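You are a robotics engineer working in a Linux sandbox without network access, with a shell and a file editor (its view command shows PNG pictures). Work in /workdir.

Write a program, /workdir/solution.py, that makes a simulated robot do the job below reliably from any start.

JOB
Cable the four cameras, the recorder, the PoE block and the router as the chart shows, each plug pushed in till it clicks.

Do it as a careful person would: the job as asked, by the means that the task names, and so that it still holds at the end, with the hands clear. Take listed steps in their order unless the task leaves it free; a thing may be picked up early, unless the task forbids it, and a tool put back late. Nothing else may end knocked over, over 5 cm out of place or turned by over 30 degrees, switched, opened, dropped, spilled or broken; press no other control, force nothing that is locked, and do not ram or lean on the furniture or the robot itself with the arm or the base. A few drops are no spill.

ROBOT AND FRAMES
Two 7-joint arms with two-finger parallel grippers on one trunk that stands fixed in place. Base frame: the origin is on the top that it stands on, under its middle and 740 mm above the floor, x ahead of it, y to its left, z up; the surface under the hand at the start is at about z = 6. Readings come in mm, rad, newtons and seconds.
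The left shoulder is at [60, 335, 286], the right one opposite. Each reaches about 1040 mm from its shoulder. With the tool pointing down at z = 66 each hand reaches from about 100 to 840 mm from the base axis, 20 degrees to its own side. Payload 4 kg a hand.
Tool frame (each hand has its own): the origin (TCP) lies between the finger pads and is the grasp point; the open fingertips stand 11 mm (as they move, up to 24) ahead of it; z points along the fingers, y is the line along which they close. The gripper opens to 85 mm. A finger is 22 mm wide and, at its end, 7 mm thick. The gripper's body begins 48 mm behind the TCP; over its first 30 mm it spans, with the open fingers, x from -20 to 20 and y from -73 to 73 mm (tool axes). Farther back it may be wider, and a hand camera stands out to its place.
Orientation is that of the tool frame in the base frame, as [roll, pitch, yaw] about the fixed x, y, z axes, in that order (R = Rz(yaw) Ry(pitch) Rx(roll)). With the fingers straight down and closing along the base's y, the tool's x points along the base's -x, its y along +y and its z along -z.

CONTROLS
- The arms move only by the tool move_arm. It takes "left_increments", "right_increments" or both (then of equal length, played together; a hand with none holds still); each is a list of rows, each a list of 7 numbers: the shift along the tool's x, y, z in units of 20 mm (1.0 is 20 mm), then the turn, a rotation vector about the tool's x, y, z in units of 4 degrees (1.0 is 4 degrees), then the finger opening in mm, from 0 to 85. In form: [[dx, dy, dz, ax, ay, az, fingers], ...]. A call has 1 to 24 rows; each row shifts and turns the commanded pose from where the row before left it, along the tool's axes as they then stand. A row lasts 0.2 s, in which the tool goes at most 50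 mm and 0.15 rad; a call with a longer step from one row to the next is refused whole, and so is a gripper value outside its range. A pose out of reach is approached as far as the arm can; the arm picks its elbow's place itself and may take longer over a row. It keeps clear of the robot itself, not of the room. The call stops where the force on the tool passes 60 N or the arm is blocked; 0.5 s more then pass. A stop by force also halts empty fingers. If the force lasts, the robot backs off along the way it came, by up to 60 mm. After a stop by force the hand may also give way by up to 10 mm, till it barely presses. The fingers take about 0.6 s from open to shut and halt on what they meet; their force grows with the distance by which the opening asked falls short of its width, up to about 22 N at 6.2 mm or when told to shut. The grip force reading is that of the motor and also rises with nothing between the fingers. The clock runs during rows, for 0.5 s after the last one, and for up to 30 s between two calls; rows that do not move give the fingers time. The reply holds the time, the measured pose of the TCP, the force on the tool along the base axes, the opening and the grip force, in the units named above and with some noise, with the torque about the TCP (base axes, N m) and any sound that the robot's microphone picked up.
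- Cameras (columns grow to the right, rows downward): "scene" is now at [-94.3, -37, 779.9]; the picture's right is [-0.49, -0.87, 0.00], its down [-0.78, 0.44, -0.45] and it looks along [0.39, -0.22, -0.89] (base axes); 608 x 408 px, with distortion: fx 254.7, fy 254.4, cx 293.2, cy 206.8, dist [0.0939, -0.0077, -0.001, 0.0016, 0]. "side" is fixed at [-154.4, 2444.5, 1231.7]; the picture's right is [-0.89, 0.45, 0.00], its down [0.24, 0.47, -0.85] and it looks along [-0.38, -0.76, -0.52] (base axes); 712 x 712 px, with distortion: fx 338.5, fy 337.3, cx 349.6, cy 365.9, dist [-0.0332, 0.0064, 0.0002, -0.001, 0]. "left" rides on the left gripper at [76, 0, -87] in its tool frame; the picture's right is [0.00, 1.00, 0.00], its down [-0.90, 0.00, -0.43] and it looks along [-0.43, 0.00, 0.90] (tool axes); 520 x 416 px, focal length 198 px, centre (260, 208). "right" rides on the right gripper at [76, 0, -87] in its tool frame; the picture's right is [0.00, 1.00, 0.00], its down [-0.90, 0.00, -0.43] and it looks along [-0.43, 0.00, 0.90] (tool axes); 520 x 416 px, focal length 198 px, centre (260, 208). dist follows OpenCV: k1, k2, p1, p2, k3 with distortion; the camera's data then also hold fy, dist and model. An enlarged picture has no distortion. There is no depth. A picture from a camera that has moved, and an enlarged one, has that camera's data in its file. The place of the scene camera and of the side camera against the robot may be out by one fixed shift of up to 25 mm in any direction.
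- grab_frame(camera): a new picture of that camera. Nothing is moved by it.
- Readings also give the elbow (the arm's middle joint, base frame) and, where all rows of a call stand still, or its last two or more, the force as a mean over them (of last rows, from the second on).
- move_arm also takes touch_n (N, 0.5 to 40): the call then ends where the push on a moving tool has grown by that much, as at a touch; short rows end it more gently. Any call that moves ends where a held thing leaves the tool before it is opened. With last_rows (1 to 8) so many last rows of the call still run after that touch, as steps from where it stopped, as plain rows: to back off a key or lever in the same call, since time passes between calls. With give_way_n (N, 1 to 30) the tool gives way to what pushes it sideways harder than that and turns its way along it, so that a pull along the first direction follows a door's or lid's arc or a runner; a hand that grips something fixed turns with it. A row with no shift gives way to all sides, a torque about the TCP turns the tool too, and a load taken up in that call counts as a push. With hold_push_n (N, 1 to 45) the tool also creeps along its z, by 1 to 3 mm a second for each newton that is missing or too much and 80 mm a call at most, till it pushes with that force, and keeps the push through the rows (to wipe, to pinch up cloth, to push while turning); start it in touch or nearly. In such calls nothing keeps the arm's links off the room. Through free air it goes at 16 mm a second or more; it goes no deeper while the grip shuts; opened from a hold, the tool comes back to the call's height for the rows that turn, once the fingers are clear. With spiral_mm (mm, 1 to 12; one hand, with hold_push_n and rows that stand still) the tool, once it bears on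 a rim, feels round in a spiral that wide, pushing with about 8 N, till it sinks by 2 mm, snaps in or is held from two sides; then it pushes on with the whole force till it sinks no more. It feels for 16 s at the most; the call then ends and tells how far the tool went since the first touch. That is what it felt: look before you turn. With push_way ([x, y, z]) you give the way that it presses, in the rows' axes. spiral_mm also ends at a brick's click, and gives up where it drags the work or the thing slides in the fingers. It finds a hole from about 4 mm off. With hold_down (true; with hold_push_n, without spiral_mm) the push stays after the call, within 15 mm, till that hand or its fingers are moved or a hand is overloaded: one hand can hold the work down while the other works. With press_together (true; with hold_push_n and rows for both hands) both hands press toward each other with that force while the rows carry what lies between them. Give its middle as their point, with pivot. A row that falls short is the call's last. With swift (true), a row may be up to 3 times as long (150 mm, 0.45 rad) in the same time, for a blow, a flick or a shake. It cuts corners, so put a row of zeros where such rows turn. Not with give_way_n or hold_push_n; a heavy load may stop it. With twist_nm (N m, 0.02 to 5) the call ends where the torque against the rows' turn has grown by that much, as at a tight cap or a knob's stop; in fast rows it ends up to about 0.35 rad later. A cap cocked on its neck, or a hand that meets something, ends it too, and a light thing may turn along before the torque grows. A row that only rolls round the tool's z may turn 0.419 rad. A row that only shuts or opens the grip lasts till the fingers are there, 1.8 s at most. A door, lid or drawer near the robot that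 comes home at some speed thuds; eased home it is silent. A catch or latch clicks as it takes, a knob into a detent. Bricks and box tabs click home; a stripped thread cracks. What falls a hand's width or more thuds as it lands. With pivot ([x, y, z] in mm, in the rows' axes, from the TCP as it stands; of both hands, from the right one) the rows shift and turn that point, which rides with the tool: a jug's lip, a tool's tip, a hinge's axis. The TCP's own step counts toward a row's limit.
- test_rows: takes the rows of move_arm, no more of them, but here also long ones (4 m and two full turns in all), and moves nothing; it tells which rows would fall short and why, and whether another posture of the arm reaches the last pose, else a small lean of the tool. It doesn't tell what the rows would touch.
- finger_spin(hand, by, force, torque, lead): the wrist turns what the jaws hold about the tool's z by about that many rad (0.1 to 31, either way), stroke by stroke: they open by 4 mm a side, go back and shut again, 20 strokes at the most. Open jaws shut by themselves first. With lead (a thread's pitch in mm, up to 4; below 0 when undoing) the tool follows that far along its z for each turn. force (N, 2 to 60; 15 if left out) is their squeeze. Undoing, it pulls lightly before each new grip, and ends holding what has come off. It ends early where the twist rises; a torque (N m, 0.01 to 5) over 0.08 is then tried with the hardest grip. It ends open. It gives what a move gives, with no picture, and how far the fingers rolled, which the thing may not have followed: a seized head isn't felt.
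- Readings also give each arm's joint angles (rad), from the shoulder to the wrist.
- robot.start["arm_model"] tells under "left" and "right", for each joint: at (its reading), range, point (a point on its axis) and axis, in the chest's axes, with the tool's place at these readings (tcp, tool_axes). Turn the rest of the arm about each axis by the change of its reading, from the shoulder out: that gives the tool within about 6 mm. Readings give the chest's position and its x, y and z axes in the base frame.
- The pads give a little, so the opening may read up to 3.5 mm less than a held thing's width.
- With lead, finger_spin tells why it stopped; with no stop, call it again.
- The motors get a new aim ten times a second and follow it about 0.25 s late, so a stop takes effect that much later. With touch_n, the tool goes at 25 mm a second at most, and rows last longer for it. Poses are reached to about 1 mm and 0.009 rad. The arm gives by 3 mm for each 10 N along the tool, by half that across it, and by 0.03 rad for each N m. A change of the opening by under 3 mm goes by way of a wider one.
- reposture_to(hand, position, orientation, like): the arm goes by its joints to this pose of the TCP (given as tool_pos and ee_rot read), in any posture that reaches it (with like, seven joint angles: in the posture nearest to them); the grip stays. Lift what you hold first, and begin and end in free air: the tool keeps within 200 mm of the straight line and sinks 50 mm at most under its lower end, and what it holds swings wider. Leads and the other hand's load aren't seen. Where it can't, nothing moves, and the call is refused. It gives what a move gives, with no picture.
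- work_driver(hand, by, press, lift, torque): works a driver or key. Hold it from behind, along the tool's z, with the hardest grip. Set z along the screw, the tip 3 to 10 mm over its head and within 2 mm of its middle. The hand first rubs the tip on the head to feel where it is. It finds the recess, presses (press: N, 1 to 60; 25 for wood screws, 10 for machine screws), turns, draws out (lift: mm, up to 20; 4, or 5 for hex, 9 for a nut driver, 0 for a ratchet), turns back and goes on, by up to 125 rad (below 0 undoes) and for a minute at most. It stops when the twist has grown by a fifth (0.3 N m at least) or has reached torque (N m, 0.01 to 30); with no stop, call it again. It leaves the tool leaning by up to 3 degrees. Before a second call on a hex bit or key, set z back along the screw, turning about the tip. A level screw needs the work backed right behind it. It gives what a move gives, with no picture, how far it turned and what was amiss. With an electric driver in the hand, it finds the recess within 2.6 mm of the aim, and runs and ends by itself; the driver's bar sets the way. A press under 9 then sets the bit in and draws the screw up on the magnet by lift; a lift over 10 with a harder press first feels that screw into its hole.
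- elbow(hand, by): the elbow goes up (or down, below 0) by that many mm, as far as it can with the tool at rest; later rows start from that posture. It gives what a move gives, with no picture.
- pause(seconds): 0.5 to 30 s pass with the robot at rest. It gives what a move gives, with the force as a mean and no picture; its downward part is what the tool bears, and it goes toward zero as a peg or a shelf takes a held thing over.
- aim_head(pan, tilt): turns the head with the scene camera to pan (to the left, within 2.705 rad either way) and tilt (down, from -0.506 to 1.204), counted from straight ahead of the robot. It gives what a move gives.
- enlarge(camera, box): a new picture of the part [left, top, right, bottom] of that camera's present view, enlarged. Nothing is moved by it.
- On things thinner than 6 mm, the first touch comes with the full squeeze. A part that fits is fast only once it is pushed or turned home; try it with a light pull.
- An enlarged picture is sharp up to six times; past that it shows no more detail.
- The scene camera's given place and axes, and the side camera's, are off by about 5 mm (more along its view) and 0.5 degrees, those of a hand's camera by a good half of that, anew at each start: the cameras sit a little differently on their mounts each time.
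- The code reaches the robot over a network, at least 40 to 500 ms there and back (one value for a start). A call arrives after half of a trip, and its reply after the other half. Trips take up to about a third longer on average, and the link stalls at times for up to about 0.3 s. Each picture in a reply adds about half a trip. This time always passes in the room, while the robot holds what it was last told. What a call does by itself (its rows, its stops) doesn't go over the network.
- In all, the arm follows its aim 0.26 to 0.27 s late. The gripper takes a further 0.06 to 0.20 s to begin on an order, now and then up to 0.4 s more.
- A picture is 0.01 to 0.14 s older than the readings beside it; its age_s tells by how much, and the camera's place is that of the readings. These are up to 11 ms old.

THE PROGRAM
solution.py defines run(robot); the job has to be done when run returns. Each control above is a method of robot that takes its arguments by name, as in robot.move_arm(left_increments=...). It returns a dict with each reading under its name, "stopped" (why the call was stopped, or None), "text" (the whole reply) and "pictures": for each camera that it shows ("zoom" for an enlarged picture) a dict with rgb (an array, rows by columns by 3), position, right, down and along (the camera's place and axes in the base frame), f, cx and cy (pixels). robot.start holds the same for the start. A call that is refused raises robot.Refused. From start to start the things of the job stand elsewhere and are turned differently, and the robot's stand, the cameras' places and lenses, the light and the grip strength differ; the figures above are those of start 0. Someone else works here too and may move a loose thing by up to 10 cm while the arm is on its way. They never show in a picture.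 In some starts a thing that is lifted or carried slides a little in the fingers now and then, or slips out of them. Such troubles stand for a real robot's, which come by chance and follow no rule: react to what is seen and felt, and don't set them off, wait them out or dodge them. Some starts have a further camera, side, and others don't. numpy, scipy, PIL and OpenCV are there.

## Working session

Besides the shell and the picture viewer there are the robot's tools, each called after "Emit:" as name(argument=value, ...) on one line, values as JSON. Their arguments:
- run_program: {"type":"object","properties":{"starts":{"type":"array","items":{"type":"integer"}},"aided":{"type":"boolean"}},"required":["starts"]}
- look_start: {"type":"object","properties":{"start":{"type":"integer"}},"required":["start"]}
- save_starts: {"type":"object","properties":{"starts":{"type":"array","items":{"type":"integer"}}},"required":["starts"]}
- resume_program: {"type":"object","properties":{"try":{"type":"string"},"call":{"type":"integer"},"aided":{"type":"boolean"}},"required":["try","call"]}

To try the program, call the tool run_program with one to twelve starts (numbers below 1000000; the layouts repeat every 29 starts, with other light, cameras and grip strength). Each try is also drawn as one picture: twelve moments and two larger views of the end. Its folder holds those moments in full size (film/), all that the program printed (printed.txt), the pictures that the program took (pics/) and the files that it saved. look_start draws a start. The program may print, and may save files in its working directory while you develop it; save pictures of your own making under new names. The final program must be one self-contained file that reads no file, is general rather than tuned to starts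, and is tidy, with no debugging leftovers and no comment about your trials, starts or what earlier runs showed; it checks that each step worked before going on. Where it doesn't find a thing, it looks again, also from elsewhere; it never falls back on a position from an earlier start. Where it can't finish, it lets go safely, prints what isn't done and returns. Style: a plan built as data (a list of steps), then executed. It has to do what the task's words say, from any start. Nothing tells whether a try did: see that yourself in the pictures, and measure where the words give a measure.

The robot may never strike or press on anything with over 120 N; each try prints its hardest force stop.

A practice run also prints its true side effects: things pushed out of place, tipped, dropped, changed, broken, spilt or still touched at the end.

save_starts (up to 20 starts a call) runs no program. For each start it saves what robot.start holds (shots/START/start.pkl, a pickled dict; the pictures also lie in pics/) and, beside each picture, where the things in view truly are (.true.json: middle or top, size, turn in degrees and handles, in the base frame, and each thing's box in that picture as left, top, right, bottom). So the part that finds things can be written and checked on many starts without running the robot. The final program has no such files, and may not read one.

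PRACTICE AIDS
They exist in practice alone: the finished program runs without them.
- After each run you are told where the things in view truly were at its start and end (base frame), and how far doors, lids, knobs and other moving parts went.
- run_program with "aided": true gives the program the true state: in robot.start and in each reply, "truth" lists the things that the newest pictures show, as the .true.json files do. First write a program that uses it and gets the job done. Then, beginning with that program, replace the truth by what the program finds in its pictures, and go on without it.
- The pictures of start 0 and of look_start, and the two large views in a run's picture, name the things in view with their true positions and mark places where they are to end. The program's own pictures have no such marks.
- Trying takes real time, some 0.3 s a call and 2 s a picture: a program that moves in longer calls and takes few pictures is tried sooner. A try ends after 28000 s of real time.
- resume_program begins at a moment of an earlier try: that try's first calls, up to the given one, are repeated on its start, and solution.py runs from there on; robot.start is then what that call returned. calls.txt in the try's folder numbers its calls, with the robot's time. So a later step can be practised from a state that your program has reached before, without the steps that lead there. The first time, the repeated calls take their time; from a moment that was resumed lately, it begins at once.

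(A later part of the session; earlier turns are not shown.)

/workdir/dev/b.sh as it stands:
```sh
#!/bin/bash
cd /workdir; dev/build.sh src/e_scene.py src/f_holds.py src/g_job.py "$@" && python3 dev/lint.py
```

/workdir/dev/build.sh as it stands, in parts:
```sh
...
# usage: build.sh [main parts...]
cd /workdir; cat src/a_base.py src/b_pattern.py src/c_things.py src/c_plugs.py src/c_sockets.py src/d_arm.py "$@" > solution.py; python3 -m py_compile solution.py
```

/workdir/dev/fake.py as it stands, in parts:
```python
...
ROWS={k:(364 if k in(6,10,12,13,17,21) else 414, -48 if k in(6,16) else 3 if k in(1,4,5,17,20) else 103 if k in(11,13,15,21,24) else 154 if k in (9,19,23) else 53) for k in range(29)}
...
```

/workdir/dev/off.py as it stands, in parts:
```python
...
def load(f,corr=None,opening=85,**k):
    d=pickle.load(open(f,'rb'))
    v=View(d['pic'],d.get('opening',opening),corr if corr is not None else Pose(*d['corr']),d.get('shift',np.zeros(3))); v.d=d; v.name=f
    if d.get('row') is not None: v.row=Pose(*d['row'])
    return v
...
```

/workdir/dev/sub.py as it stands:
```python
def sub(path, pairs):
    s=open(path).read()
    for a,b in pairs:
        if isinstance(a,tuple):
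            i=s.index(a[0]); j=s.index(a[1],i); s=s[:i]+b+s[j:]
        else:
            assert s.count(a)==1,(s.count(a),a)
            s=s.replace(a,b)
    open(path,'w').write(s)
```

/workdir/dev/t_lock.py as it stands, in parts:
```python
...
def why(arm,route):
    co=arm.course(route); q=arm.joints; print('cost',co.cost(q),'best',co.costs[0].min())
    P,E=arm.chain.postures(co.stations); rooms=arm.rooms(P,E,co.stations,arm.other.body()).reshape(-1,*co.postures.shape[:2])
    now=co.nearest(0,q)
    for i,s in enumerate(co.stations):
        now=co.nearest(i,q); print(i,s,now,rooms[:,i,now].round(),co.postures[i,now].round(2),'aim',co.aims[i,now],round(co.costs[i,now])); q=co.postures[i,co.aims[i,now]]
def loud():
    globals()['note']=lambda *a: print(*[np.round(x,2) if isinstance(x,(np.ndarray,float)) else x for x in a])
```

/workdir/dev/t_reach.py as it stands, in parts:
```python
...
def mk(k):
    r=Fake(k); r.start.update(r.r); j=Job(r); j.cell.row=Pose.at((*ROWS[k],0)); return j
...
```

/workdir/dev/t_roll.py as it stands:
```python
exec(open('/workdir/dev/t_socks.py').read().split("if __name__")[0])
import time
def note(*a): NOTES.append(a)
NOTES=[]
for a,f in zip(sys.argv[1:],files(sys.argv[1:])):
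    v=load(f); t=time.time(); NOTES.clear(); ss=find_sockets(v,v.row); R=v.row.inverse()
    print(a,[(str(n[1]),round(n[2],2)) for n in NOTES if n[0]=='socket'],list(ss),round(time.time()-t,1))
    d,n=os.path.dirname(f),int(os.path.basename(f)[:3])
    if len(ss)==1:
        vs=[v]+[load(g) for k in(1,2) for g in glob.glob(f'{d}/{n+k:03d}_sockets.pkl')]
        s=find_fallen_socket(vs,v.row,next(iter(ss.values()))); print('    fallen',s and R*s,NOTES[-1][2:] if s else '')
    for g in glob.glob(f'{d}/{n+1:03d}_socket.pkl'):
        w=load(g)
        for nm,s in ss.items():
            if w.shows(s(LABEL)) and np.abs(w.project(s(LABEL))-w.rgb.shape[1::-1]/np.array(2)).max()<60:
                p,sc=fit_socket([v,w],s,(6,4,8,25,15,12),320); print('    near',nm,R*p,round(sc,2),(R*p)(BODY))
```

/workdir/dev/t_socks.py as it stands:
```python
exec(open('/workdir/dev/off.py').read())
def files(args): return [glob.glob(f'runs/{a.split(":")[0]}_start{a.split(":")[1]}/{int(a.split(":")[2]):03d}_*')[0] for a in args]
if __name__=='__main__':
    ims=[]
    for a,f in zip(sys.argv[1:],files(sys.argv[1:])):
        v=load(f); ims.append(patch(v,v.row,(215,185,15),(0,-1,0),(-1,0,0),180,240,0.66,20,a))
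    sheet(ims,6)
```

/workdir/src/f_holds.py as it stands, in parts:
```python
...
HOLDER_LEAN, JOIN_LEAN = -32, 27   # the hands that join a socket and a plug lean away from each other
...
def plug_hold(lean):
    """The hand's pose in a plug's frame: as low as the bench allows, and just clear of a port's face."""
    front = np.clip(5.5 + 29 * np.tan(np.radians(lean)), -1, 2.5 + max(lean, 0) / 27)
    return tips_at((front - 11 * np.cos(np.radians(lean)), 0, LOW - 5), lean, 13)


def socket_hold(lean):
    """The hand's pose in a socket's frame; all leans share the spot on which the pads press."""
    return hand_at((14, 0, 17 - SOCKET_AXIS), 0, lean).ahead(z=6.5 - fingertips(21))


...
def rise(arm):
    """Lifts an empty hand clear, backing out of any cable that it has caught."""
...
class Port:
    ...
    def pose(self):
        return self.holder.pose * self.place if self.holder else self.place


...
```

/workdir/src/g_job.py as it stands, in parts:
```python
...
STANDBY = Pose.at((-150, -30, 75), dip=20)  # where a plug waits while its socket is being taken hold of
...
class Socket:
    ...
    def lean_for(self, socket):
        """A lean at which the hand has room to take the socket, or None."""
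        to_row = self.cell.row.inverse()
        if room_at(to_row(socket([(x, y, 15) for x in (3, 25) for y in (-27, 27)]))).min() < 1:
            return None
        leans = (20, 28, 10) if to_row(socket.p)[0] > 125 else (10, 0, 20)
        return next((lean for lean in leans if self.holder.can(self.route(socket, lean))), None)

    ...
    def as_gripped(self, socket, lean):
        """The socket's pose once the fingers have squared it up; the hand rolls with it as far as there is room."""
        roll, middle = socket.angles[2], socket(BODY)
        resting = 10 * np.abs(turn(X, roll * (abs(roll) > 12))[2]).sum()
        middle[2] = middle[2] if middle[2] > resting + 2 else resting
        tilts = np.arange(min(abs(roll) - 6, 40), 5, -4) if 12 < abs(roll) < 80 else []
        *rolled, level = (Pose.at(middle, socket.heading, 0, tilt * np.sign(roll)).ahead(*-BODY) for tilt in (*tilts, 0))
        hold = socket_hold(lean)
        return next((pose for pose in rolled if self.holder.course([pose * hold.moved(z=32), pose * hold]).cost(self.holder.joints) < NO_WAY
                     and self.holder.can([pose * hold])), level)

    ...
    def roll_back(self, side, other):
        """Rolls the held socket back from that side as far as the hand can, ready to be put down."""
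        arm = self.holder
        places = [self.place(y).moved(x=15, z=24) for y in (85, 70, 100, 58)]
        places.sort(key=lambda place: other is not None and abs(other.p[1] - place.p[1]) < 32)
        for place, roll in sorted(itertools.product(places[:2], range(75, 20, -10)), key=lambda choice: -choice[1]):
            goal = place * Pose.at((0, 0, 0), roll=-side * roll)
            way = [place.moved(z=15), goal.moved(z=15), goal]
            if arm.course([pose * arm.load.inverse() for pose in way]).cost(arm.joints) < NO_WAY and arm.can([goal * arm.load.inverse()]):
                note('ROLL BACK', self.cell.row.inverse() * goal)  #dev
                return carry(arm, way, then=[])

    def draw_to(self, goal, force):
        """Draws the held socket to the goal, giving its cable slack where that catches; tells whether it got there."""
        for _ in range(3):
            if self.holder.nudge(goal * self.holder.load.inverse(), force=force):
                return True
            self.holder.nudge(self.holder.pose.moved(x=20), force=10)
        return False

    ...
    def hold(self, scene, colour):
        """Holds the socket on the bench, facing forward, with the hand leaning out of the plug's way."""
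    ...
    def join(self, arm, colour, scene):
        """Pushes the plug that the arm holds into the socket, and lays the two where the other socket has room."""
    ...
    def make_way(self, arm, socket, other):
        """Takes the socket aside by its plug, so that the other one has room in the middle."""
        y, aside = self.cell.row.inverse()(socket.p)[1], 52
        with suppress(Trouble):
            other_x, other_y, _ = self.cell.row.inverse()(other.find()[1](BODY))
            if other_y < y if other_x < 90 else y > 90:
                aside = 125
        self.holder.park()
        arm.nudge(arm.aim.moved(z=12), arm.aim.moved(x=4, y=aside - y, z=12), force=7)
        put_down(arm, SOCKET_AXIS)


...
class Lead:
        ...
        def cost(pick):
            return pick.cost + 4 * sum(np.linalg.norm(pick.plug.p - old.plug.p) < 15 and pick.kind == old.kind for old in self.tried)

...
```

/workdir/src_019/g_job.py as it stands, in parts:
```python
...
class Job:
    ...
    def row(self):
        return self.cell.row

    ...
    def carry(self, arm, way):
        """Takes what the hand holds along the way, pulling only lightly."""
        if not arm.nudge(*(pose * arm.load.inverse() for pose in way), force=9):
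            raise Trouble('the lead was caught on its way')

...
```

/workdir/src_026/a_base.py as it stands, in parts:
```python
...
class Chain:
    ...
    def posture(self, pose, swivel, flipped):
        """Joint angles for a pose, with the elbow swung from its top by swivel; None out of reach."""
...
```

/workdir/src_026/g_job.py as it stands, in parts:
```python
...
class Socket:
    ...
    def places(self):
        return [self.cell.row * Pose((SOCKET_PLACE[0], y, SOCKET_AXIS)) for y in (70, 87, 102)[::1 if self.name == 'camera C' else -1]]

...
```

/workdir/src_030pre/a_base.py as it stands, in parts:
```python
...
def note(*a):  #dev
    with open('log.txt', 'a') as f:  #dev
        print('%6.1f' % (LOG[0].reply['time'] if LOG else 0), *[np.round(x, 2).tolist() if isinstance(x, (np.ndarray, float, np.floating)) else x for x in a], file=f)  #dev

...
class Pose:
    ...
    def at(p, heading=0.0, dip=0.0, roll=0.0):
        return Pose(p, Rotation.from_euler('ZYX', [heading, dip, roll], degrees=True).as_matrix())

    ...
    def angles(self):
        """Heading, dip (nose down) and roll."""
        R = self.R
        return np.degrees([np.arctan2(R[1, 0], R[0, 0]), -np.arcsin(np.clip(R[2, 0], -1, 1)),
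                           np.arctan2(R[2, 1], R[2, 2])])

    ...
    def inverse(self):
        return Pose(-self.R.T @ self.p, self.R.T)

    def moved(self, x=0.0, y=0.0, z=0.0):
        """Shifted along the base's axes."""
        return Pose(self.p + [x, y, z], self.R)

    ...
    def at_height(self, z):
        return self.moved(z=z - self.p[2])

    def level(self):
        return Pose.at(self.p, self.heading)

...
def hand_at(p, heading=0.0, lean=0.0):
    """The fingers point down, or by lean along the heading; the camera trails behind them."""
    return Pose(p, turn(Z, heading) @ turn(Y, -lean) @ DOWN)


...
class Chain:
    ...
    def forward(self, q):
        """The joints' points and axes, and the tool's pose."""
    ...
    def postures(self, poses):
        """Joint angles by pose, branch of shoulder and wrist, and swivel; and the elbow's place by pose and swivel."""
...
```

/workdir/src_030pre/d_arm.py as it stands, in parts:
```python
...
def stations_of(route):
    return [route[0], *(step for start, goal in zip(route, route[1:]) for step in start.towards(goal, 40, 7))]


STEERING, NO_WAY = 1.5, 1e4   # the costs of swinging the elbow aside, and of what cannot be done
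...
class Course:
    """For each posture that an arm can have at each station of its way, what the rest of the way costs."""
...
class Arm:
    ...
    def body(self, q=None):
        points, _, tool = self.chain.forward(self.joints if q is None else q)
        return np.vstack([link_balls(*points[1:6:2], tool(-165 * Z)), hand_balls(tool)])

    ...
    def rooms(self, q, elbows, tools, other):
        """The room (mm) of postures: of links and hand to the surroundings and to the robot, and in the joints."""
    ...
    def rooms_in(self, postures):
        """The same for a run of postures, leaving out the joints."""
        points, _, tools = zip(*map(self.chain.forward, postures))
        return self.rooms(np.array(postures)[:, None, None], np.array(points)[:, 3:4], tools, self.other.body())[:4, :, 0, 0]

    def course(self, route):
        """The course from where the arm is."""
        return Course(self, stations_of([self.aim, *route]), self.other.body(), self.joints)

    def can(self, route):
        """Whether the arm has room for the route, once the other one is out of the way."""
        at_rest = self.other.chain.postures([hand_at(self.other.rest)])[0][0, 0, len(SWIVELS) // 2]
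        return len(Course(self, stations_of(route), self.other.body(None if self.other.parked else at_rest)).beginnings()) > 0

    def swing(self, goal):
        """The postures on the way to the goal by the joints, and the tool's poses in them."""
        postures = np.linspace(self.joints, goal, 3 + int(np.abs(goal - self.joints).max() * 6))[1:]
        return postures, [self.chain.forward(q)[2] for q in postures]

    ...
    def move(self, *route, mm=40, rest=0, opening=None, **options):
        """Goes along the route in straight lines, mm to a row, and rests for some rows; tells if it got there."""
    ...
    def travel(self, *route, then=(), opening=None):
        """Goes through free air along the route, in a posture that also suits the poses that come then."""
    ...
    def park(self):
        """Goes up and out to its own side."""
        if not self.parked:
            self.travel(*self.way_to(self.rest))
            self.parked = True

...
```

```bash
cd /workdir; python3 - <<'E'
exec(open('dev/sub.py').read())
sub('src/g_job.py',[("""                aside = 125
        self.holder.park()
""","""                aside = 125
""")])
E
dev/b.sh >/dev/null; cat > dev/t_rollk.py <<'E'
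exec(open('/workdir/dev/t_reach.py').read().split("if __name__")[0])
from multiprocessing import Pool
def one(k):
    j=mk(k); c=j.cell; out=[]; so=c.sockets['camera B']; h=c.left; N=[]
    globals()['note']=lambda *a: N.append(a)
    c.right.travel(c.right.pose.at_height(300), c.row*STANDBY.at_height(200)*plug_hold(JOIN_LEAN), c.row*STANDBY*plug_hold(JOIN_LEAN))
    for p,hd,r in (((16,84,12.8),12,56),((44,52,11),-2,51),((56,75,12),22,-34),((43,55,8.6),32,90),((80,135,8.6),-50,-90)):
        try:
            s=c.row*Pose.at(p,hd,0,r); lean=so.lean_for(s.level())
            if lean is None: out.append('nolean'); continue
            h.travel(h.pose.at_height(max(h.pose.p[2], 190)), hand_at(c.row([95,90,190])))
            route=so.route(s.level(),lean); h.travel(route[0],then=route[1:]); h.move(route[1]); t=time.time()
            g=so.as_gripped(s,lean); h.move(g*socket_hold(lean)); h.load=h.pose.inverse()*g; carry(h,[g.moved(z=32)]); N.clear()
            so.roll_back(np.sign(r),None); out.append(f'l{lean} {r}->{g.angles[2]:.0f} back {[str(n[1]) for n in N if n[0]=="ROLL BACK"]} {time.time()-t:.0f}s'); h.load=None; rise(h); h.park()
        except Trouble as e: out.append(str(e))
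    return k,ROWS[k],'\n    '.join(out)
for r in Pool(2).imap(one,list(map(int,sys.argv[1:]))): print(*r,flush=True)
E
time python3 dev/t_rollk.py 4 13 14 17 2>&1 | tail -30
```

```text
4 (414, 3) the left arm has no room for its way
    nolean
    the left arm has no room for its way
    the left arm has no room for its way
    l10 -90->0 back [] 1s
13 (364, 103) l10 56->28 back ['<32.5 70.0 32.6 | 0.0 -0.0 -55.0>'] 1s
    nolean
    l10 -34->-24 back ['<28.8 85.0 32.6 | 0.0 -0.0 45.0>'] 1s
    l10 90->0 back ['<32.5 70.0 32.6 | 0.0 -0.0 -55.0>'] 1s
    l10 -90->0 back [] 1s
14 (414, 53) l10 56->28 back ['<32.5 70.0 32.6 | 0.0 -0.0 -55.0>'] 1s
    nolean
    l10 -34->-28 back ['<28.8 85.0 32.6 | 0.0 -0.0 45.0>'] 1s
    l10 90->0 back ['<32.5 70.0 32.6 | 0.0 -0.0 -55.0>'] 1s
    l10 -90->0 back [] 1s
17 (364, 3) the left arm has no room for its way
    nolean
    l10 -34->-28 back [] 1s
    l10 90->0 back ['<28.8 85.0 32.6 | 0.0 -0.0 -35.0>'] 1s
    l10 -90->0 back ['<28.8 85.0 32.6 | 0.0 -0.0 45.0>'] 1s
real	0m17.675s
user	0m29.398s
sys	0m1.368s
```

```bash
cd /workdir; cat dev/t_lock.py | head -60; cat > /tmp/t.py <<'E'
exec(open('/workdir/dev/t_reach.py').read().split("if __name__")[0])
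j=mk(4); c=j.cell; so=c.sockets['camera B']; h=c.left
globals()['note']=lambda *a: print(*[np.round(x,2) if isinstance(x,(np.ndarray,float)) else x for x in a])
print(h.joints,c.right.joints, h.pose, h.parked)
c.right.travel(c.right.pose.at_height(300), c.row*STANDBY.at_height(200)*plug_hold(JOIN_LEAN), c.row*STANDBY*plug_hold(JOIN_LEAN))
print(c.right.joints, c.right.chain.forward(c.right.joints)[0][[3,5,7]])
s=c.row*Pose.at((16,84,12.8),12,0,56); lean=so.lean_for(s.level())
h.travel(h.pose.at_height(max(h.pose.p[2], 190)), hand_at(c.row([95,90,190])))
route=so.route(s.level(),lean); print(h.rooms_in([h.joints]).T)
co=Course(h,stations_of(route),c.right.body()); 
P,E=h.chain.postures(co.stations); r=h.rooms(P,E,co.stations,c.right.body()).reshape(6,len(co.stations),-1)
for i,st in enumerate(co.stations): k=r[:,i].min(0).argmax(); print(st,r[:,i,k].round())
h.travel(route[0],then=route[1:])
E
python3 /tmp/t.py 2>&1 | tail -40
```

```text
exec(open('/workdir/dev/t_reach.py').read().split("if __name__")[0])
def traces(run):
    out=[]; f=open(f'/workdir/runs/{run}/trace.pkl','rb')
    while True:
        try: out.append(pickle.load(f))
        except EOFError: return out
def at(run,t):
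    k=int(run.split('start')[1])%29; j=mk(k); c=j.cell
    r=[x for x in traces(run) if x[3]['time']<=t+.06][-1][3]
    for h in('left','right'): c.robot.put(h,np.array(r[h+'_joint angles']))
    c.reply=dict(c.robot.r)
    for a in(c.left,c.right): a.aim=a.pose
    return j,c
def why(arm,route):
    co=arm.course(route); q=arm.joints; print('cost',co.cost(q),'best',co.costs[0].min())
    P,E=arm.chain.postures(co.stations); rooms=arm.rooms(P,E,co.stations,arm.other.body()).reshape(-1,*co.postures.shape[:2])
    now=co.nearest(0,q)
    for i,s in enumerate(co.stations):
        now=co.nearest(i,q); print(i,s,now,rooms[:,i,now].round(),co.postures[i,now].round(2),'aim',co.aims[i,now],round(co.costs[i,now])); q=co.postures[i,co.aims[i,now]]
def loud():
    globals()['note']=lambda *a: print(*[np.round(x,2) if isinstance(x,(np.ndarray,float)) else x for x in a])
[ 0.34  0.52 -0.59  1.08  0.28  1.62  2.3 ] [ 0.27  0.39  0.89  1.46 -0.31  1.44 -2.51] <459.0 29.8 360.2 | 180.0 0.0 179.9> False
   travel right <255.4 -27.0 101.9 | 180.0 7.0 180.0> cost 10004.75
   reposture right [1.09 0.18 0.   1.95 0.13 0.96 1.98] None 9.91
[1.11 0.41 0.03 2.15 0.19 0.53 1.9 ] [[ 139.61 -181.85  671.45]
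 [ 217.83  -27.1   409.19]
 [ 255.42  -26.96  101.98]]
   travel left <509.0 93.0 190.0 | 180.0 -0.0 180.0> cost 0.33
[[ 88.52 892.57 148.68 359.09]]
<417.0 84.2 176.0 | -168.0 10.0 180.0> [ 187. 1260.   52.  295.  202.   54.]
<422.1 85.3 146.4 | -168.0 10.0 180.0> [182. 995.  53. 297. 210.  54.]
<427.2 86.4 116.9 | -168.0 10.0 180.0> [178. 750.  55. 301. 207.  55.]
<432.3 87.5 87.4 | -168.0 10.0 180.0> [160. 552.  55. 303. 201.  55.]
<436.5 88.4 62.7 | -168.0 10.0 180.0> [139. 459.  61. 306. 195.  61.]
<440.8 89.3 38.1 | -168.0 10.0 180.0> [119. 213.  71. 308. 193.  62.]
<440.8 89.3 68.1 | -168.0 10.0 180.0> [142. 483.  64. 309. 199.  62.]
<439.6 89.6 66.0 | -174.0 10.0 -180.0> [139. 477.  67. 301. 192.  61.]
<438.4 90.0 63.9 | -180.0 10.0 180.0> [136. 471.  72. 293. 185.  61.]
<438.4 90.0 33.9 | 180.0 10.0 180.0> [113. 171.  80. 292. 179.  61.]
<440.2 90.0 33.7 | 180.0 4.0 180.0> [109. 167.  84. 300. 197.  62.]
<441.9 90.0 33.4 | 180.0 -2.0 180.0> [105. 164.  91. 309. 120.  66.]
<443.7 90.0 33.2 | 180.0 -8.0 180.0> [ 95. 163.  99. 319.  75.  68.]
<445.4 90.0 32.9 | 180.0 -14.0 180.0> [ 77. 162. 109. 328.  70.  68.]
<447.2 90.0 32.7 | 180.0 -20.0 180.0> [ 57. 163. 119. 338. 130.  63.]
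<449.0 90.0 32.4 | 180.0 -26.0 180.0> [ 41. 164. 131. 349. 107.  63.]
   travel left <417.0 84.2 176.0 | -168.0 10.0 180.0> cost 0.66
```

```bash
cd /workdir; cat > /tmp/t.py <<'E'
exec(open('/workdir/dev/t_lock.py').read())
j=mk(4); c=j.cell; so=c.sockets['camera B']; h=c.left; loud()
c.right.travel(c.right.pose.at_height(300), c.row*STANDBY.at_height(200)*plug_hold(JOIN_LEAN), c.row*STANDBY*plug_hold(JOIN_LEAN))
s=c.row*Pose.at((16,84,12.8),12,0,56); lean=so.lean_for(s.level())
h.travel(h.pose.at_height(max(h.pose.p[2], 190)), hand_at(c.row([95,90,190])))
route=so.route(s.level(),lean); h.travel(route[0],then=route[1:]); h.move(route[1])
g=so.as_gripped(s,lean); h.move(g*socket_hold(lean)); h.load=h.pose.inverse()*g; carry(h,[g.moved(z=32)])
place=so.place(85).moved(x=15,z=24); goal=place*Pose.at((0,0,0),roll=-55)
why(h,[p*h.load.inverse() for p in (place.moved(z=15),goal.moved(z=15),goal)])
so.roll_back(1,None)
E
python3 /tmp/t.py 2>&1 | tail -30 | cut -c1-170
```

```text
   reposture right [1.09 0.18 0.   1.95 0.13 0.96 1.98] None 9.91
   travel left <509.0 93.0 190.0 | 180.0 -0.0 180.0> cost 0.33
   travel left <417.0 84.2 176.0 | -168.0 10.0 180.0> cost 0.66
cost 100618.84548382009 best 91080.57398590421
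0 <443.5 77.2 67.0 | -172.7 8.8 151.6> 13 [122. 293.  59. 348. 130.  70.] [ 0.69  0.89 -0.27  1.49  0.62  1.24  1.74] aim 13 100619
1 <445.6 79.4 68.2 | -174.2 8.8 157.3> 13 [131. 341.  60. 338. 156.  68.] [ 0.64  0.82 -0.29  1.59  0.62  1.11  1.76] aim 13 100619
2 <447.7 81.5 69.4 | -175.7 8.9 163.0> 13 [137. 391.  64. 330. 183.  67.] [ 0.58  0.76 -0.3   1.68  0.63  0.98  1.8 ] aim 13 100619
3 <449.8 83.7 70.5 | -177.2 9.1 168.7> 13 [143. 440.  68. 321. 198.  66.] [ 0.52  0.71 -0.32  1.77  0.63  0.84  1.84] aim 13 100619
4 <451.8 85.8 71.7 | -178.6 9.5 174.3> 13 [149. 464.  74. 313. 186.  64.] [ 0.45  0.67 -0.34  1.85  0.63  0.7   1.9 ] aim 13 100619
5 <453.9 88.0 72.9 | 180.0 10.0 -180.0> 13 [139. 482.  82. 306. 169.  57.] [ 0.37  0.63 -0.35  1.92  0.61  0.56  1.98] aim 13 100619
6 <453.9 90.6 71.6 | -178.8 9.9 -173.0> 13 [126. 491.  89. 299. 144.  44.] [ 0.28  0.61 -0.36  1.99  0.52  0.4   2.11] aim 13 100619
7 <453.9 93.2 70.2 | -177.6 9.7 -166.0> 12 [113. 391.  96. 284. 135.  34.] [ 0.11  0.63 -0.48  2.06  0.54  0.28  2.15] aim 20 100619
8 <453.9 95.8 68.9 | -176.5 9.4 -159.1> 19 [ 99. 294. 104. 267. 105.  52.] [ 0.63  0.59  0.37  2.14 -1.32  0.49 -2.31] aim 19 90617
9 <453.9 98.4 67.5 | -175.3 8.9 -152.1> 19 [ 85. 202. 112. 253. 101.  61.] [ 0.52  0.62  0.36  2.18 -1.53  0.61 -2.03] aim 19 90617
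10 <453.9 101.0 66.2 | -174.3 8.3 -145.2> 19 [ 72. 118. 120. 243.  88.  64.] [ 0.41  0.67  0.34  2.21 -1.64  0.75 -1.85] aim 19 90617
11 <453.9 103.6 64.8 | -173.4 7.5 -138.3> 19 [ 44.  45. 128. 238.  82.  66.] [ 0.3   0.74  0.31  2.23 -1.69  0.9  -1.71] aim 19 90617
12 <453.9 106.1 63.5 | -172.5 6.7 -131.4> 19 [ 19. -11. 137. 237.  82.  68.] [ 0.2   0.81  0.29  2.23 -1.7   1.04 -1.61] aim 19 90617
13 <453.9 108.7 62.1 | -171.8 5.7 -124.6> 19 [ -1. -47. 145. 238.  87.  70.] [ 0.11  0.9   0.27  2.21 -1.69  1.17 -1.53] aim 19 80558
14 <453.9 108.7 47.1 | -171.8 5.7 -124.6> 19 [ -1. -48. 149. 238.  90.  71.] [ 0.1   0.95  0.26  2.2  -1.71  1.17 -1.49] aim 19 70489
ROLL BACK <32.5 70.0 32.6 | 0.0 -0.0 -45.0>
   DRIFT left [-12.73  76.61 116.95 240.8 ]
Traceback (most recent call last):
  File "/tmp/t.py", line 10, in <module>
    so.roll_back(1,None)
    ~~~~~~~~~~~~^^^^^^^^
  File "g_job", line 274, in roll_back
  File "f_holds", line 138, in carry
  File "parts", line 895, in steer
  File "parts", line 885, in drift
Trouble: the left arm has no room for its way
```

```bash
cd /workdir; python3 - <<'E'
exec(open('dev/sub.py').read())
sub('src/g_job.py',[("""        for place, roll in sorted(itertools.product(places[:2], range(75, 20, -10)), key=lambda choice: -choice[1]):
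            goal = place * Pose.at((0, 0, 0), roll=-side * roll)
            way = [place.moved(z=15), goal.moved(z=15), goal]
            if arm.course([pose * arm.load.inverse() for pose in way]).cost(arm.joints) < NO_WAY and arm.can([goal * arm.load.inverse()]):
""","""        for roll, place, dip in itertools.product(range(65, 20, -10), places[:2], (0, -22)):
            goal = place * Pose.at((0, 0, 0), 0, dip, -side * roll)
            way = [place.moved(z=15) * Pose.at((0, 0, 0), 0, dip), goal.moved(z=15), goal]
            if arm.can_now([pose * arm.load.inverse() for pose in way]):
"""),
("""        return next((pose for pose in rolled if self.holder.course([pose * hold.moved(z=32), pose * hold]).cost(self.holder.joints) < NO_WAY
                     and self.holder.can([pose * hold])), level)""",
"""        return next((pose for pose in rolled if self.holder.can_now([pose * hold.moved(z=32), pose * hold])), level)""")])
sub('src/d_arm.py',[("""    def swing(self, goal):""","""    def can_now(self, route):
        \"\"\"Whether it has room for the route from where it is, without a change of posture.\"\"\"
        return Course(self, stations_of([self.aim, *route]), self.other.body()).cost(self.joints) < NO_WAY

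    def swing(self, goal):""")])
E
dev/b.sh; time python3 dev/t_rollk.py 4 13 14 17 19 23 2>&1 | tail -30
```

```text
undefined set()
unused defs set()
unknown self/arm attrs set()
unused globals set()
4 (414, 3) l10 56->28 back ['<28.8 85.0 32.6 | 0.0 -0.0 -35.0>'] 1s
    nolean
    l10 -34->-28 back ['<28.8 85.0 32.6 | 0.0 -0.0 45.0>'] 1s
    l10 90->0 back ['<28.8 85.0 32.6 | 0.0 -0.0 -35.0>'] 1s
    l10 -90->0 back [] 1s
13 (364, 103) l10 56->28 back ['<28.8 85.0 32.6 | 0.0 -0.0 -35.0>'] 1s
    nolean
    l10 -34->-24 back ['<28.8 85.0 32.6 | 0.0 -0.0 45.0>'] 1s
    l10 90->0 back ['<28.8 85.0 32.6 | 0.0 -0.0 -35.0>'] 1s
    l10 -90->0 back [] 1s
14 (414, 53) l10 56->28 back ['<28.8 85.0 32.6 | 0.0 -0.0 -35.0>'] 1s
    nolean
    l10 -34->-28 back ['<28.8 85.0 32.6 | 0.0 -0.0 45.0>'] 1s
    l10 90->0 back ['<32.5 70.0 32.6 | 0.0 -0.0 -35.0>'] 1s
    l10 -90->0 back [] 1s
17 (364, 3) the left arm has no room for its way
    nolean
    l10 -34->-28 back [] 1s
    l10 90->0 back ['<28.8 85.0 32.6 | 0.0 -0.0 -35.0>'] 1s
    l10 -90->0 back ['<28.8 85.0 32.6 | 0.0 -0.0 45.0>'] 1s
19 (414, 154) l10 56->28 back ['<32.5 70.0 32.6 | 0.0 -0.0 -45.0>'] 1s
    nolean
    l10 -34->-28 back ['<28.8 85.0 32.6 | 0.0 -0.0 45.0>'] 1s
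    l10 90->0 back ['<32.5 70.0 32.6 | 0.0 -0.0 -55.0>'] 1s
    l10 -90->0 back ['<28.8 85.0 32.6 | 0.0 -0.0 35.0>'] 1s
23 (414, 154) l10 56->28 back ['<32.5 70.0 32.6 | 0.0 -0.0 -45.0>'] 1s
    nolean
    l10 -34->-28 back ['<28.8 85.0 32.6 | 0.0 -0.0 45.0>'] 1s
    l10 90->0 back ['<32.5 70.0 32.6 | 0.0 -0.0 -55.0>'] 1s
    l10 -90->0 back ['<28.8 85.0 32.6 | 0.0 -0.0 35.0>'] 1s
real	0m26.497s
user	0m48.926s
sys	0m1.549s
```

```bash
cd /workdir; python3 - <<'E'
exec(open('dev/sub.py').read())
sub('src/g_job.py',[("""        for roll, place, dip in itertools.product(range(65, 20, -10), places[:2], (0, -22)):
            goal = place * Pose.at((0, 0, 0), 0, dip, -side * roll)
            way = [place.moved(z=15) * Pose.at((0, 0, 0), 0, dip), goal.moved(z=15), goal]
""","""        for roll, place, heading in itertools.product(range(65, 20, -10), places[:2], (10, 35, 55)):
            goal = place * Pose.at((0, 0, 0), side * heading, 0, -side * roll)
            way = [goal.level().moved(z=30), goal.moved(z=30), goal]
"""),("self.place(y).moved(x=15, z=24)","self.place(y).moved(x=25, z=24)")])
E
dev/b.sh >/dev/null; time python3 dev/t_rollk.py 4 13 14 17 19 2>&1 | grep -v nolean
```

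```text
4 (414, 3) l10 56->28 back ['<42.5 70.0 32.6 | 10.0 -0.0 -55.0>'] 1s
    l10 -34->-28 back [] 2s
    l10 90->0 back ['<42.5 70.0 32.6 | 10.0 -0.0 -55.0>'] 1s
    l10 -90->0 back [] 1s
13 (364, 103) l10 56->28 back ['<42.5 70.0 32.6 | 10.0 -0.0 -55.0>'] 1s
    l10 -34->-24 back ['<38.8 85.0 32.6 | -10.0 -0.0 45.0>'] 1s
    l10 90->0 back ['<42.5 70.0 32.6 | 10.0 -0.0 -55.0>'] 1s
    l10 -90->0 back ['<38.8 85.0 32.6 | -10.0 -0.0 45.0>'] 1s
14 (414, 53) l10 56->28 back ['<42.5 70.0 32.6 | 10.0 -0.0 -55.0>'] 1s
    l10 -34->-28 back [] 2s
    l10 90->0 back ['<42.5 70.0 32.6 | 10.0 -0.0 -55.0>'] 1s
    l10 -90->0 back [] 1s
17 (364, 3) l10 56->28 back ['<38.8 85.0 32.6 | 10.0 0.0 -35.0>'] 1s
    l10 -34->-28 back [] 2s
    l10 90->0 back ['<38.8 85.0 32.6 | 10.0 0.0 -35.0>'] 1s
    l10 -90->0 back [] 1s
19 (414, 154) l10 56->28 back ['<42.5 70.0 32.6 | 10.0 -0.0 -55.0>'] 1s
    l10 -34->-28 back ['<38.8 85.0 32.6 | -10.0 -0.0 45.0>'] 1s
    l10 90->0 back ['<42.5 70.0 32.6 | 10.0 -0.0 -55.0>'] 0s
    l10 -90->0 back ['<38.8 85.0 32.6 | -55.0 -0.0 25.0>'] 1s
real	0m26.089s
user	0m43.739s
sys	0m1.557s
```

```bash
cd /workdir; cat > /tmp/t.py <<'E'
exec(open('/workdir/dev/t_lock.py').read())
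for k,r,roll,hd in((17,90,55,10),(17,90,55,35),(14,-34,35,10)):
    j=mk(k); c=j.cell; so=c.sockets['camera B']; h=c.left
    c.right.travel(c.right.pose.at_height(300), c.row*STANDBY.at_height(200)*plug_hold(JOIN_LEAN), c.row*STANDBY*plug_hold(JOIN_LEAN))
    s=c.row*Pose.at((45,70,12.8),12,0,r); lean=so.lean_for(s.level())
    h.travel(h.pose.at_height(max(h.pose.p[2], 190)), hand_at(c.row([95,90,190])))
    route=so.route(s.level(),lean); h.travel(route[0],then=route[1:]); h.move(route[1])
    g=so.as_gripped(s,lean); h.move(g*socket_hold(lean)); h.load=h.pose.inverse()*g; carry(h,[g.moved(z=32)])
    side=np.sign(r); place=so.place(70).moved(x=25,z=24); goal=place*Pose.at((0,0,0),side*hd,0,-side*roll)
    st=stations_of([h.aim,*[p*h.load.inverse() for p in (goal.level().moved(z=30),goal.moved(z=30),goal)]])
    P,E=h.chain.postures(st); rm=h.rooms(P,E,st,c.right.body()); print(k,r,h.joints)
    for i in range(0,len(st),2):
        print(i,' '.join(str(rm[:,i,b,rm[:,i,b].min(0).argmax()].round().astype(int).clip(-99,99).tolist())+str(rm[:,i,b].min(0).argmax()) for b in(0,1)))
E
python3 /tmp/t.py 2>&1 | tail -40 | cut -c1-170
```

```text
17 90 [ 0.61  0.6  -0.14  1.96  0.45  0.52  1.83]
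0 [99, 99, 84, 99, 99, 62]12 [99, 99, 84, 99, 89, 62]12
2 [99, 99, 84, 99, 99, 56]10 [99, 99, 84, 99, 99, 56]10
4 [99, 99, 91, 99, 67, 53]21 [99, 99, 91, 99, 67, 53]21
6 [36, 99, 99, 99, 28, 53]3 [36, 99, 99, 99, 28, 53]3
8 [5, 99, 99, 99, -2, 49]7 [0, 99, 99, 99, -2, 47]6
10 [2, 72, 99, 99, -3, 73]15 [2, 72, 99, 99, -3, 73]15
17 90 [ 0.61  0.6  -0.14  1.96  0.45  0.52  1.83]
0 [99, 99, 84, 99, 99, 62]12 [99, 99, 84, 99, 89, 62]12
2 [99, 99, 83, 99, 99, 63]13 [99, 99, 83, 99, 63, 63]13
4 [99, 99, 87, 99, 99, 65]15 [99, 99, 87, 99, 72, 61]12
6 [99, 99, 78, 99, 99, 55]10 [99, 99, 78, 99, 75, 55]10
8 [40, 99, 73, 99, 22, 53]0 [99, 99, 73, 99, 16, 43]12
10 [0, 99, 72, 99, -16, 57]0 [0, 99, 72, 99, -16, 57]0
12 [-19, 99, 76, 66, -32, 67]5 [-19, 99, 76, 66, -32, 67]5
14 -34 [-0.2   0.67 -0.53  2.22  0.82 -0.07  1.88]
0 [89, 99, 98, 99, 72, 61]20 [89, 99, 98, 99, 72, 61]20
2 [99, 99, 96, 99, 99, 58]21 [99, 99, 96, 99, 99, 58]21
4 [99, 99, 85, 99, 56, 55]22 [99, 99, 85, 99, 99, 55]22
6 [99, 99, 94, 99, 99, 59]11 [99, 99, 94, 99, 87, 59]11
8 [99, 99, 69, 99, 99, 65]14 [99, 99, 69, 99, 70, 65]14
10 [99, 99, 54, 99, 64, 57]3 [99, 99, 54, 99, 64, 57]3
12 [98, 53, 56, 99, 59, 62]4 [98, 53, 56, 99, 59, 62]4
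```

```bash
cd /workdir; python3 - <<'E'
exec(open('dev/sub.py').read())
s=open('src/g_job.py').read(); a=s.index("        arm = self.holder\n        places = [self.place(y).moved(x=25"); b=s.index("    def draw_to")
s=s[:a]+'''        arm = self.holder
        place = self.place(70 if other is None or self.cell.row.inverse()(other.p)[1] > 87 else 95).moved(x=25, z=24)
        carry(arm, [place.moved(z=30)])
        for roll, back, heading in itertools.product(range(65, 20, -10), (0, 45, 90), (10, -15, 35)):
            goal = place.moved(x=back) * Pose.at((0, 0, 0), side * heading, 0, -side * roll)
            way = [goal.level().moved(z=30), goal.moved(z=30), goal]
            if arm.can_now([pose * arm.load.inverse() for pose in way]):
                note('ROLL BACK', self.cell.row.inverse() * goal)  #dev
                return carry(arm, way, then=[])

'''+s[b:]
open('src/g_job.py','w').write(s)
E
dev/b.sh >/dev/null; time python3 dev/t_rollk.py 4 13 14 17 19 2>&1 | grep -v nolean
```

```text
4 (414, 3) l10 56->28 back ['<42.5 70.0 32.6 | 10.0 -0.0 -55.0>'] 1s
    l10 -34->-28 back [] 2s
    l10 90->0 back ['<42.5 70.0 32.6 | 10.0 -0.0 -55.0>'] 1s
    l10 -90->0 back [] 2s
13 (364, 103) l10 56->28 back ['<42.5 70.0 32.6 | 10.0 -0.0 -55.0>'] 1s
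    l10 -34->-24 back ['<42.5 70.0 32.6 | -10.0 0.0 35.0>'] 1s
    l10 90->0 back ['<42.5 70.0 32.6 | 10.0 -0.0 -55.0>'] 1s
    l10 -90->0 back ['<42.5 70.0 32.6 | -10.0 0.0 35.0>'] 1s
14 (414, 53) l10 56->28 back ['<42.5 70.0 32.6 | 10.0 -0.0 -55.0>'] 1s
    l10 -34->-28 back [] 2s
    l10 90->0 back ['<42.5 70.0 32.6 | 10.0 -0.0 -55.0>'] 1s
    l10 -90->0 back [] 2s
17 (364, 3) l10 56->28 back ['<132.5 70.0 32.6 | 10.0 -0.0 -55.0>'] 1s
    l10 -34->-28 back ['<42.5 70.0 32.6 | -10.0 0.0 35.0>'] 1s
    l10 90->0 back ['<132.5 70.0 32.6 | 10.0 -0.0 -55.0>'] 1s
    l10 -90->0 back ['<42.5 70.0 32.6 | -10.0 0.0 35.0>'] 1s
19 (414, 154) l10 56->28 back ['<42.5 70.0 32.6 | 10.0 -0.0 -55.0>'] 1s
    l10 -34->-28 back ['<42.5 70.0 32.6 | -10.0 0.0 35.0>'] 1s
    l10 90->0 back ['<42.5 70.0 32.6 | 10.0 -0.0 -55.0>'] 1s
    l10 -90->0 back [] 1s
real	0m27.274s
user	0m46.381s
sys	0m1.120s
```

```bash
cd /workdir; time timeout 570 python3 dev/t_kin.py 0 1 2 3 4 5 6 7 8 9 10 11 12 13 2>&1 | cut -c1-260
```

```text
0 (414, 53) red:r-10 | steer 79 flip 4 aloft 0 wall 10 robot s 866 cpu 29
1 (414, 3) pin:r-10 | steer 70 flip 4 aloft 0 wall 12 robot s 802 cpu 26
2 (414, 53) ora:l-10 red:r-10 bla:r-10 bla:r-10 | steer 94 flip 4 aloft 0 wall 14 robot s 948 cpu 27
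3 (414, 53)  | steer 73 flip 4 aloft 0 wall 27 robot s 839 cpu 24
4 (414, 3) bla:r-10 pin:r-10 | steer 89 flip 2 aloft 0 wall 24 robot s 859 cpu 23
5 (414, 3) whi1:(l-25) bla1:(r-25) bla:r-10 | steer 71 flip 4 aloft 0 wall 39 robot s 785 cpu 25
6 (364, -48) bla:r-10 pin:r-10 pin:r-10 pur:r-10 pur:r-10 pur1:(r-25) pur:r-10 | steer 87 flip 5 aloft 0 wall 26 robot s 845 cpu 25
7 (414, 53) bla1:(r15) pin:r-10 | steer 73 flip 4 aloft 0 wall 48 robot s 823 cpu 29
8 (414, 53) bla1:XX pin:r-10 | steer 72 flip 4 aloft 0 wall 48 robot s 815 cpu 31
9 (414, 154) bla:r-10 bla:r-10 | steer 92 flip 6 aloft 1 wall 7 robot s 1007 cpu 35
10 (364, 53) ora:l-10 bla:r-10 bla:r-10 bla1:XX pin:r-10 pin1:(r-25) pin:r-10 pur:r-10 pur:r-10 | steer 59 flip 5 aloft 1 wall 21 robot s 760 cpu 30
11 (414, 103) ora:l-10 bla:r-10 | steer 82 flip 4 aloft 0 wall 26 robot s 892 cpu 26
12 (364, 53) ora:l-10 red:r-10 bla1:(r-12) bla:r-10 bla:r-10 [black1: the right arm has no room for its way] pin:r-10 pin1:(r-25) pin:r-10 pur:r-10 pur:r-10 | steer 48 flip 5 aloft 1 wall 47 robot s 709 cpu 26
13 (364, 103) whi:l-10 ora:l-10 bla:r-10 bla:r-10 pin:r-10 pin:r-10 pin:r-10 pur:r-10 | steer 61 flip 3 aloft 0 wall 11 robot s 804 cpu 26
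real	3m16.133s
user	6m11.846s
sys	0m6.182s
```

```bash
cd /workdir; dev/b.sh; cp -r src src_030; rm -r src_030pre
```

```text
undefined set()
unused defs set()
unknown self/arm attrs set()
unused globals set()
```

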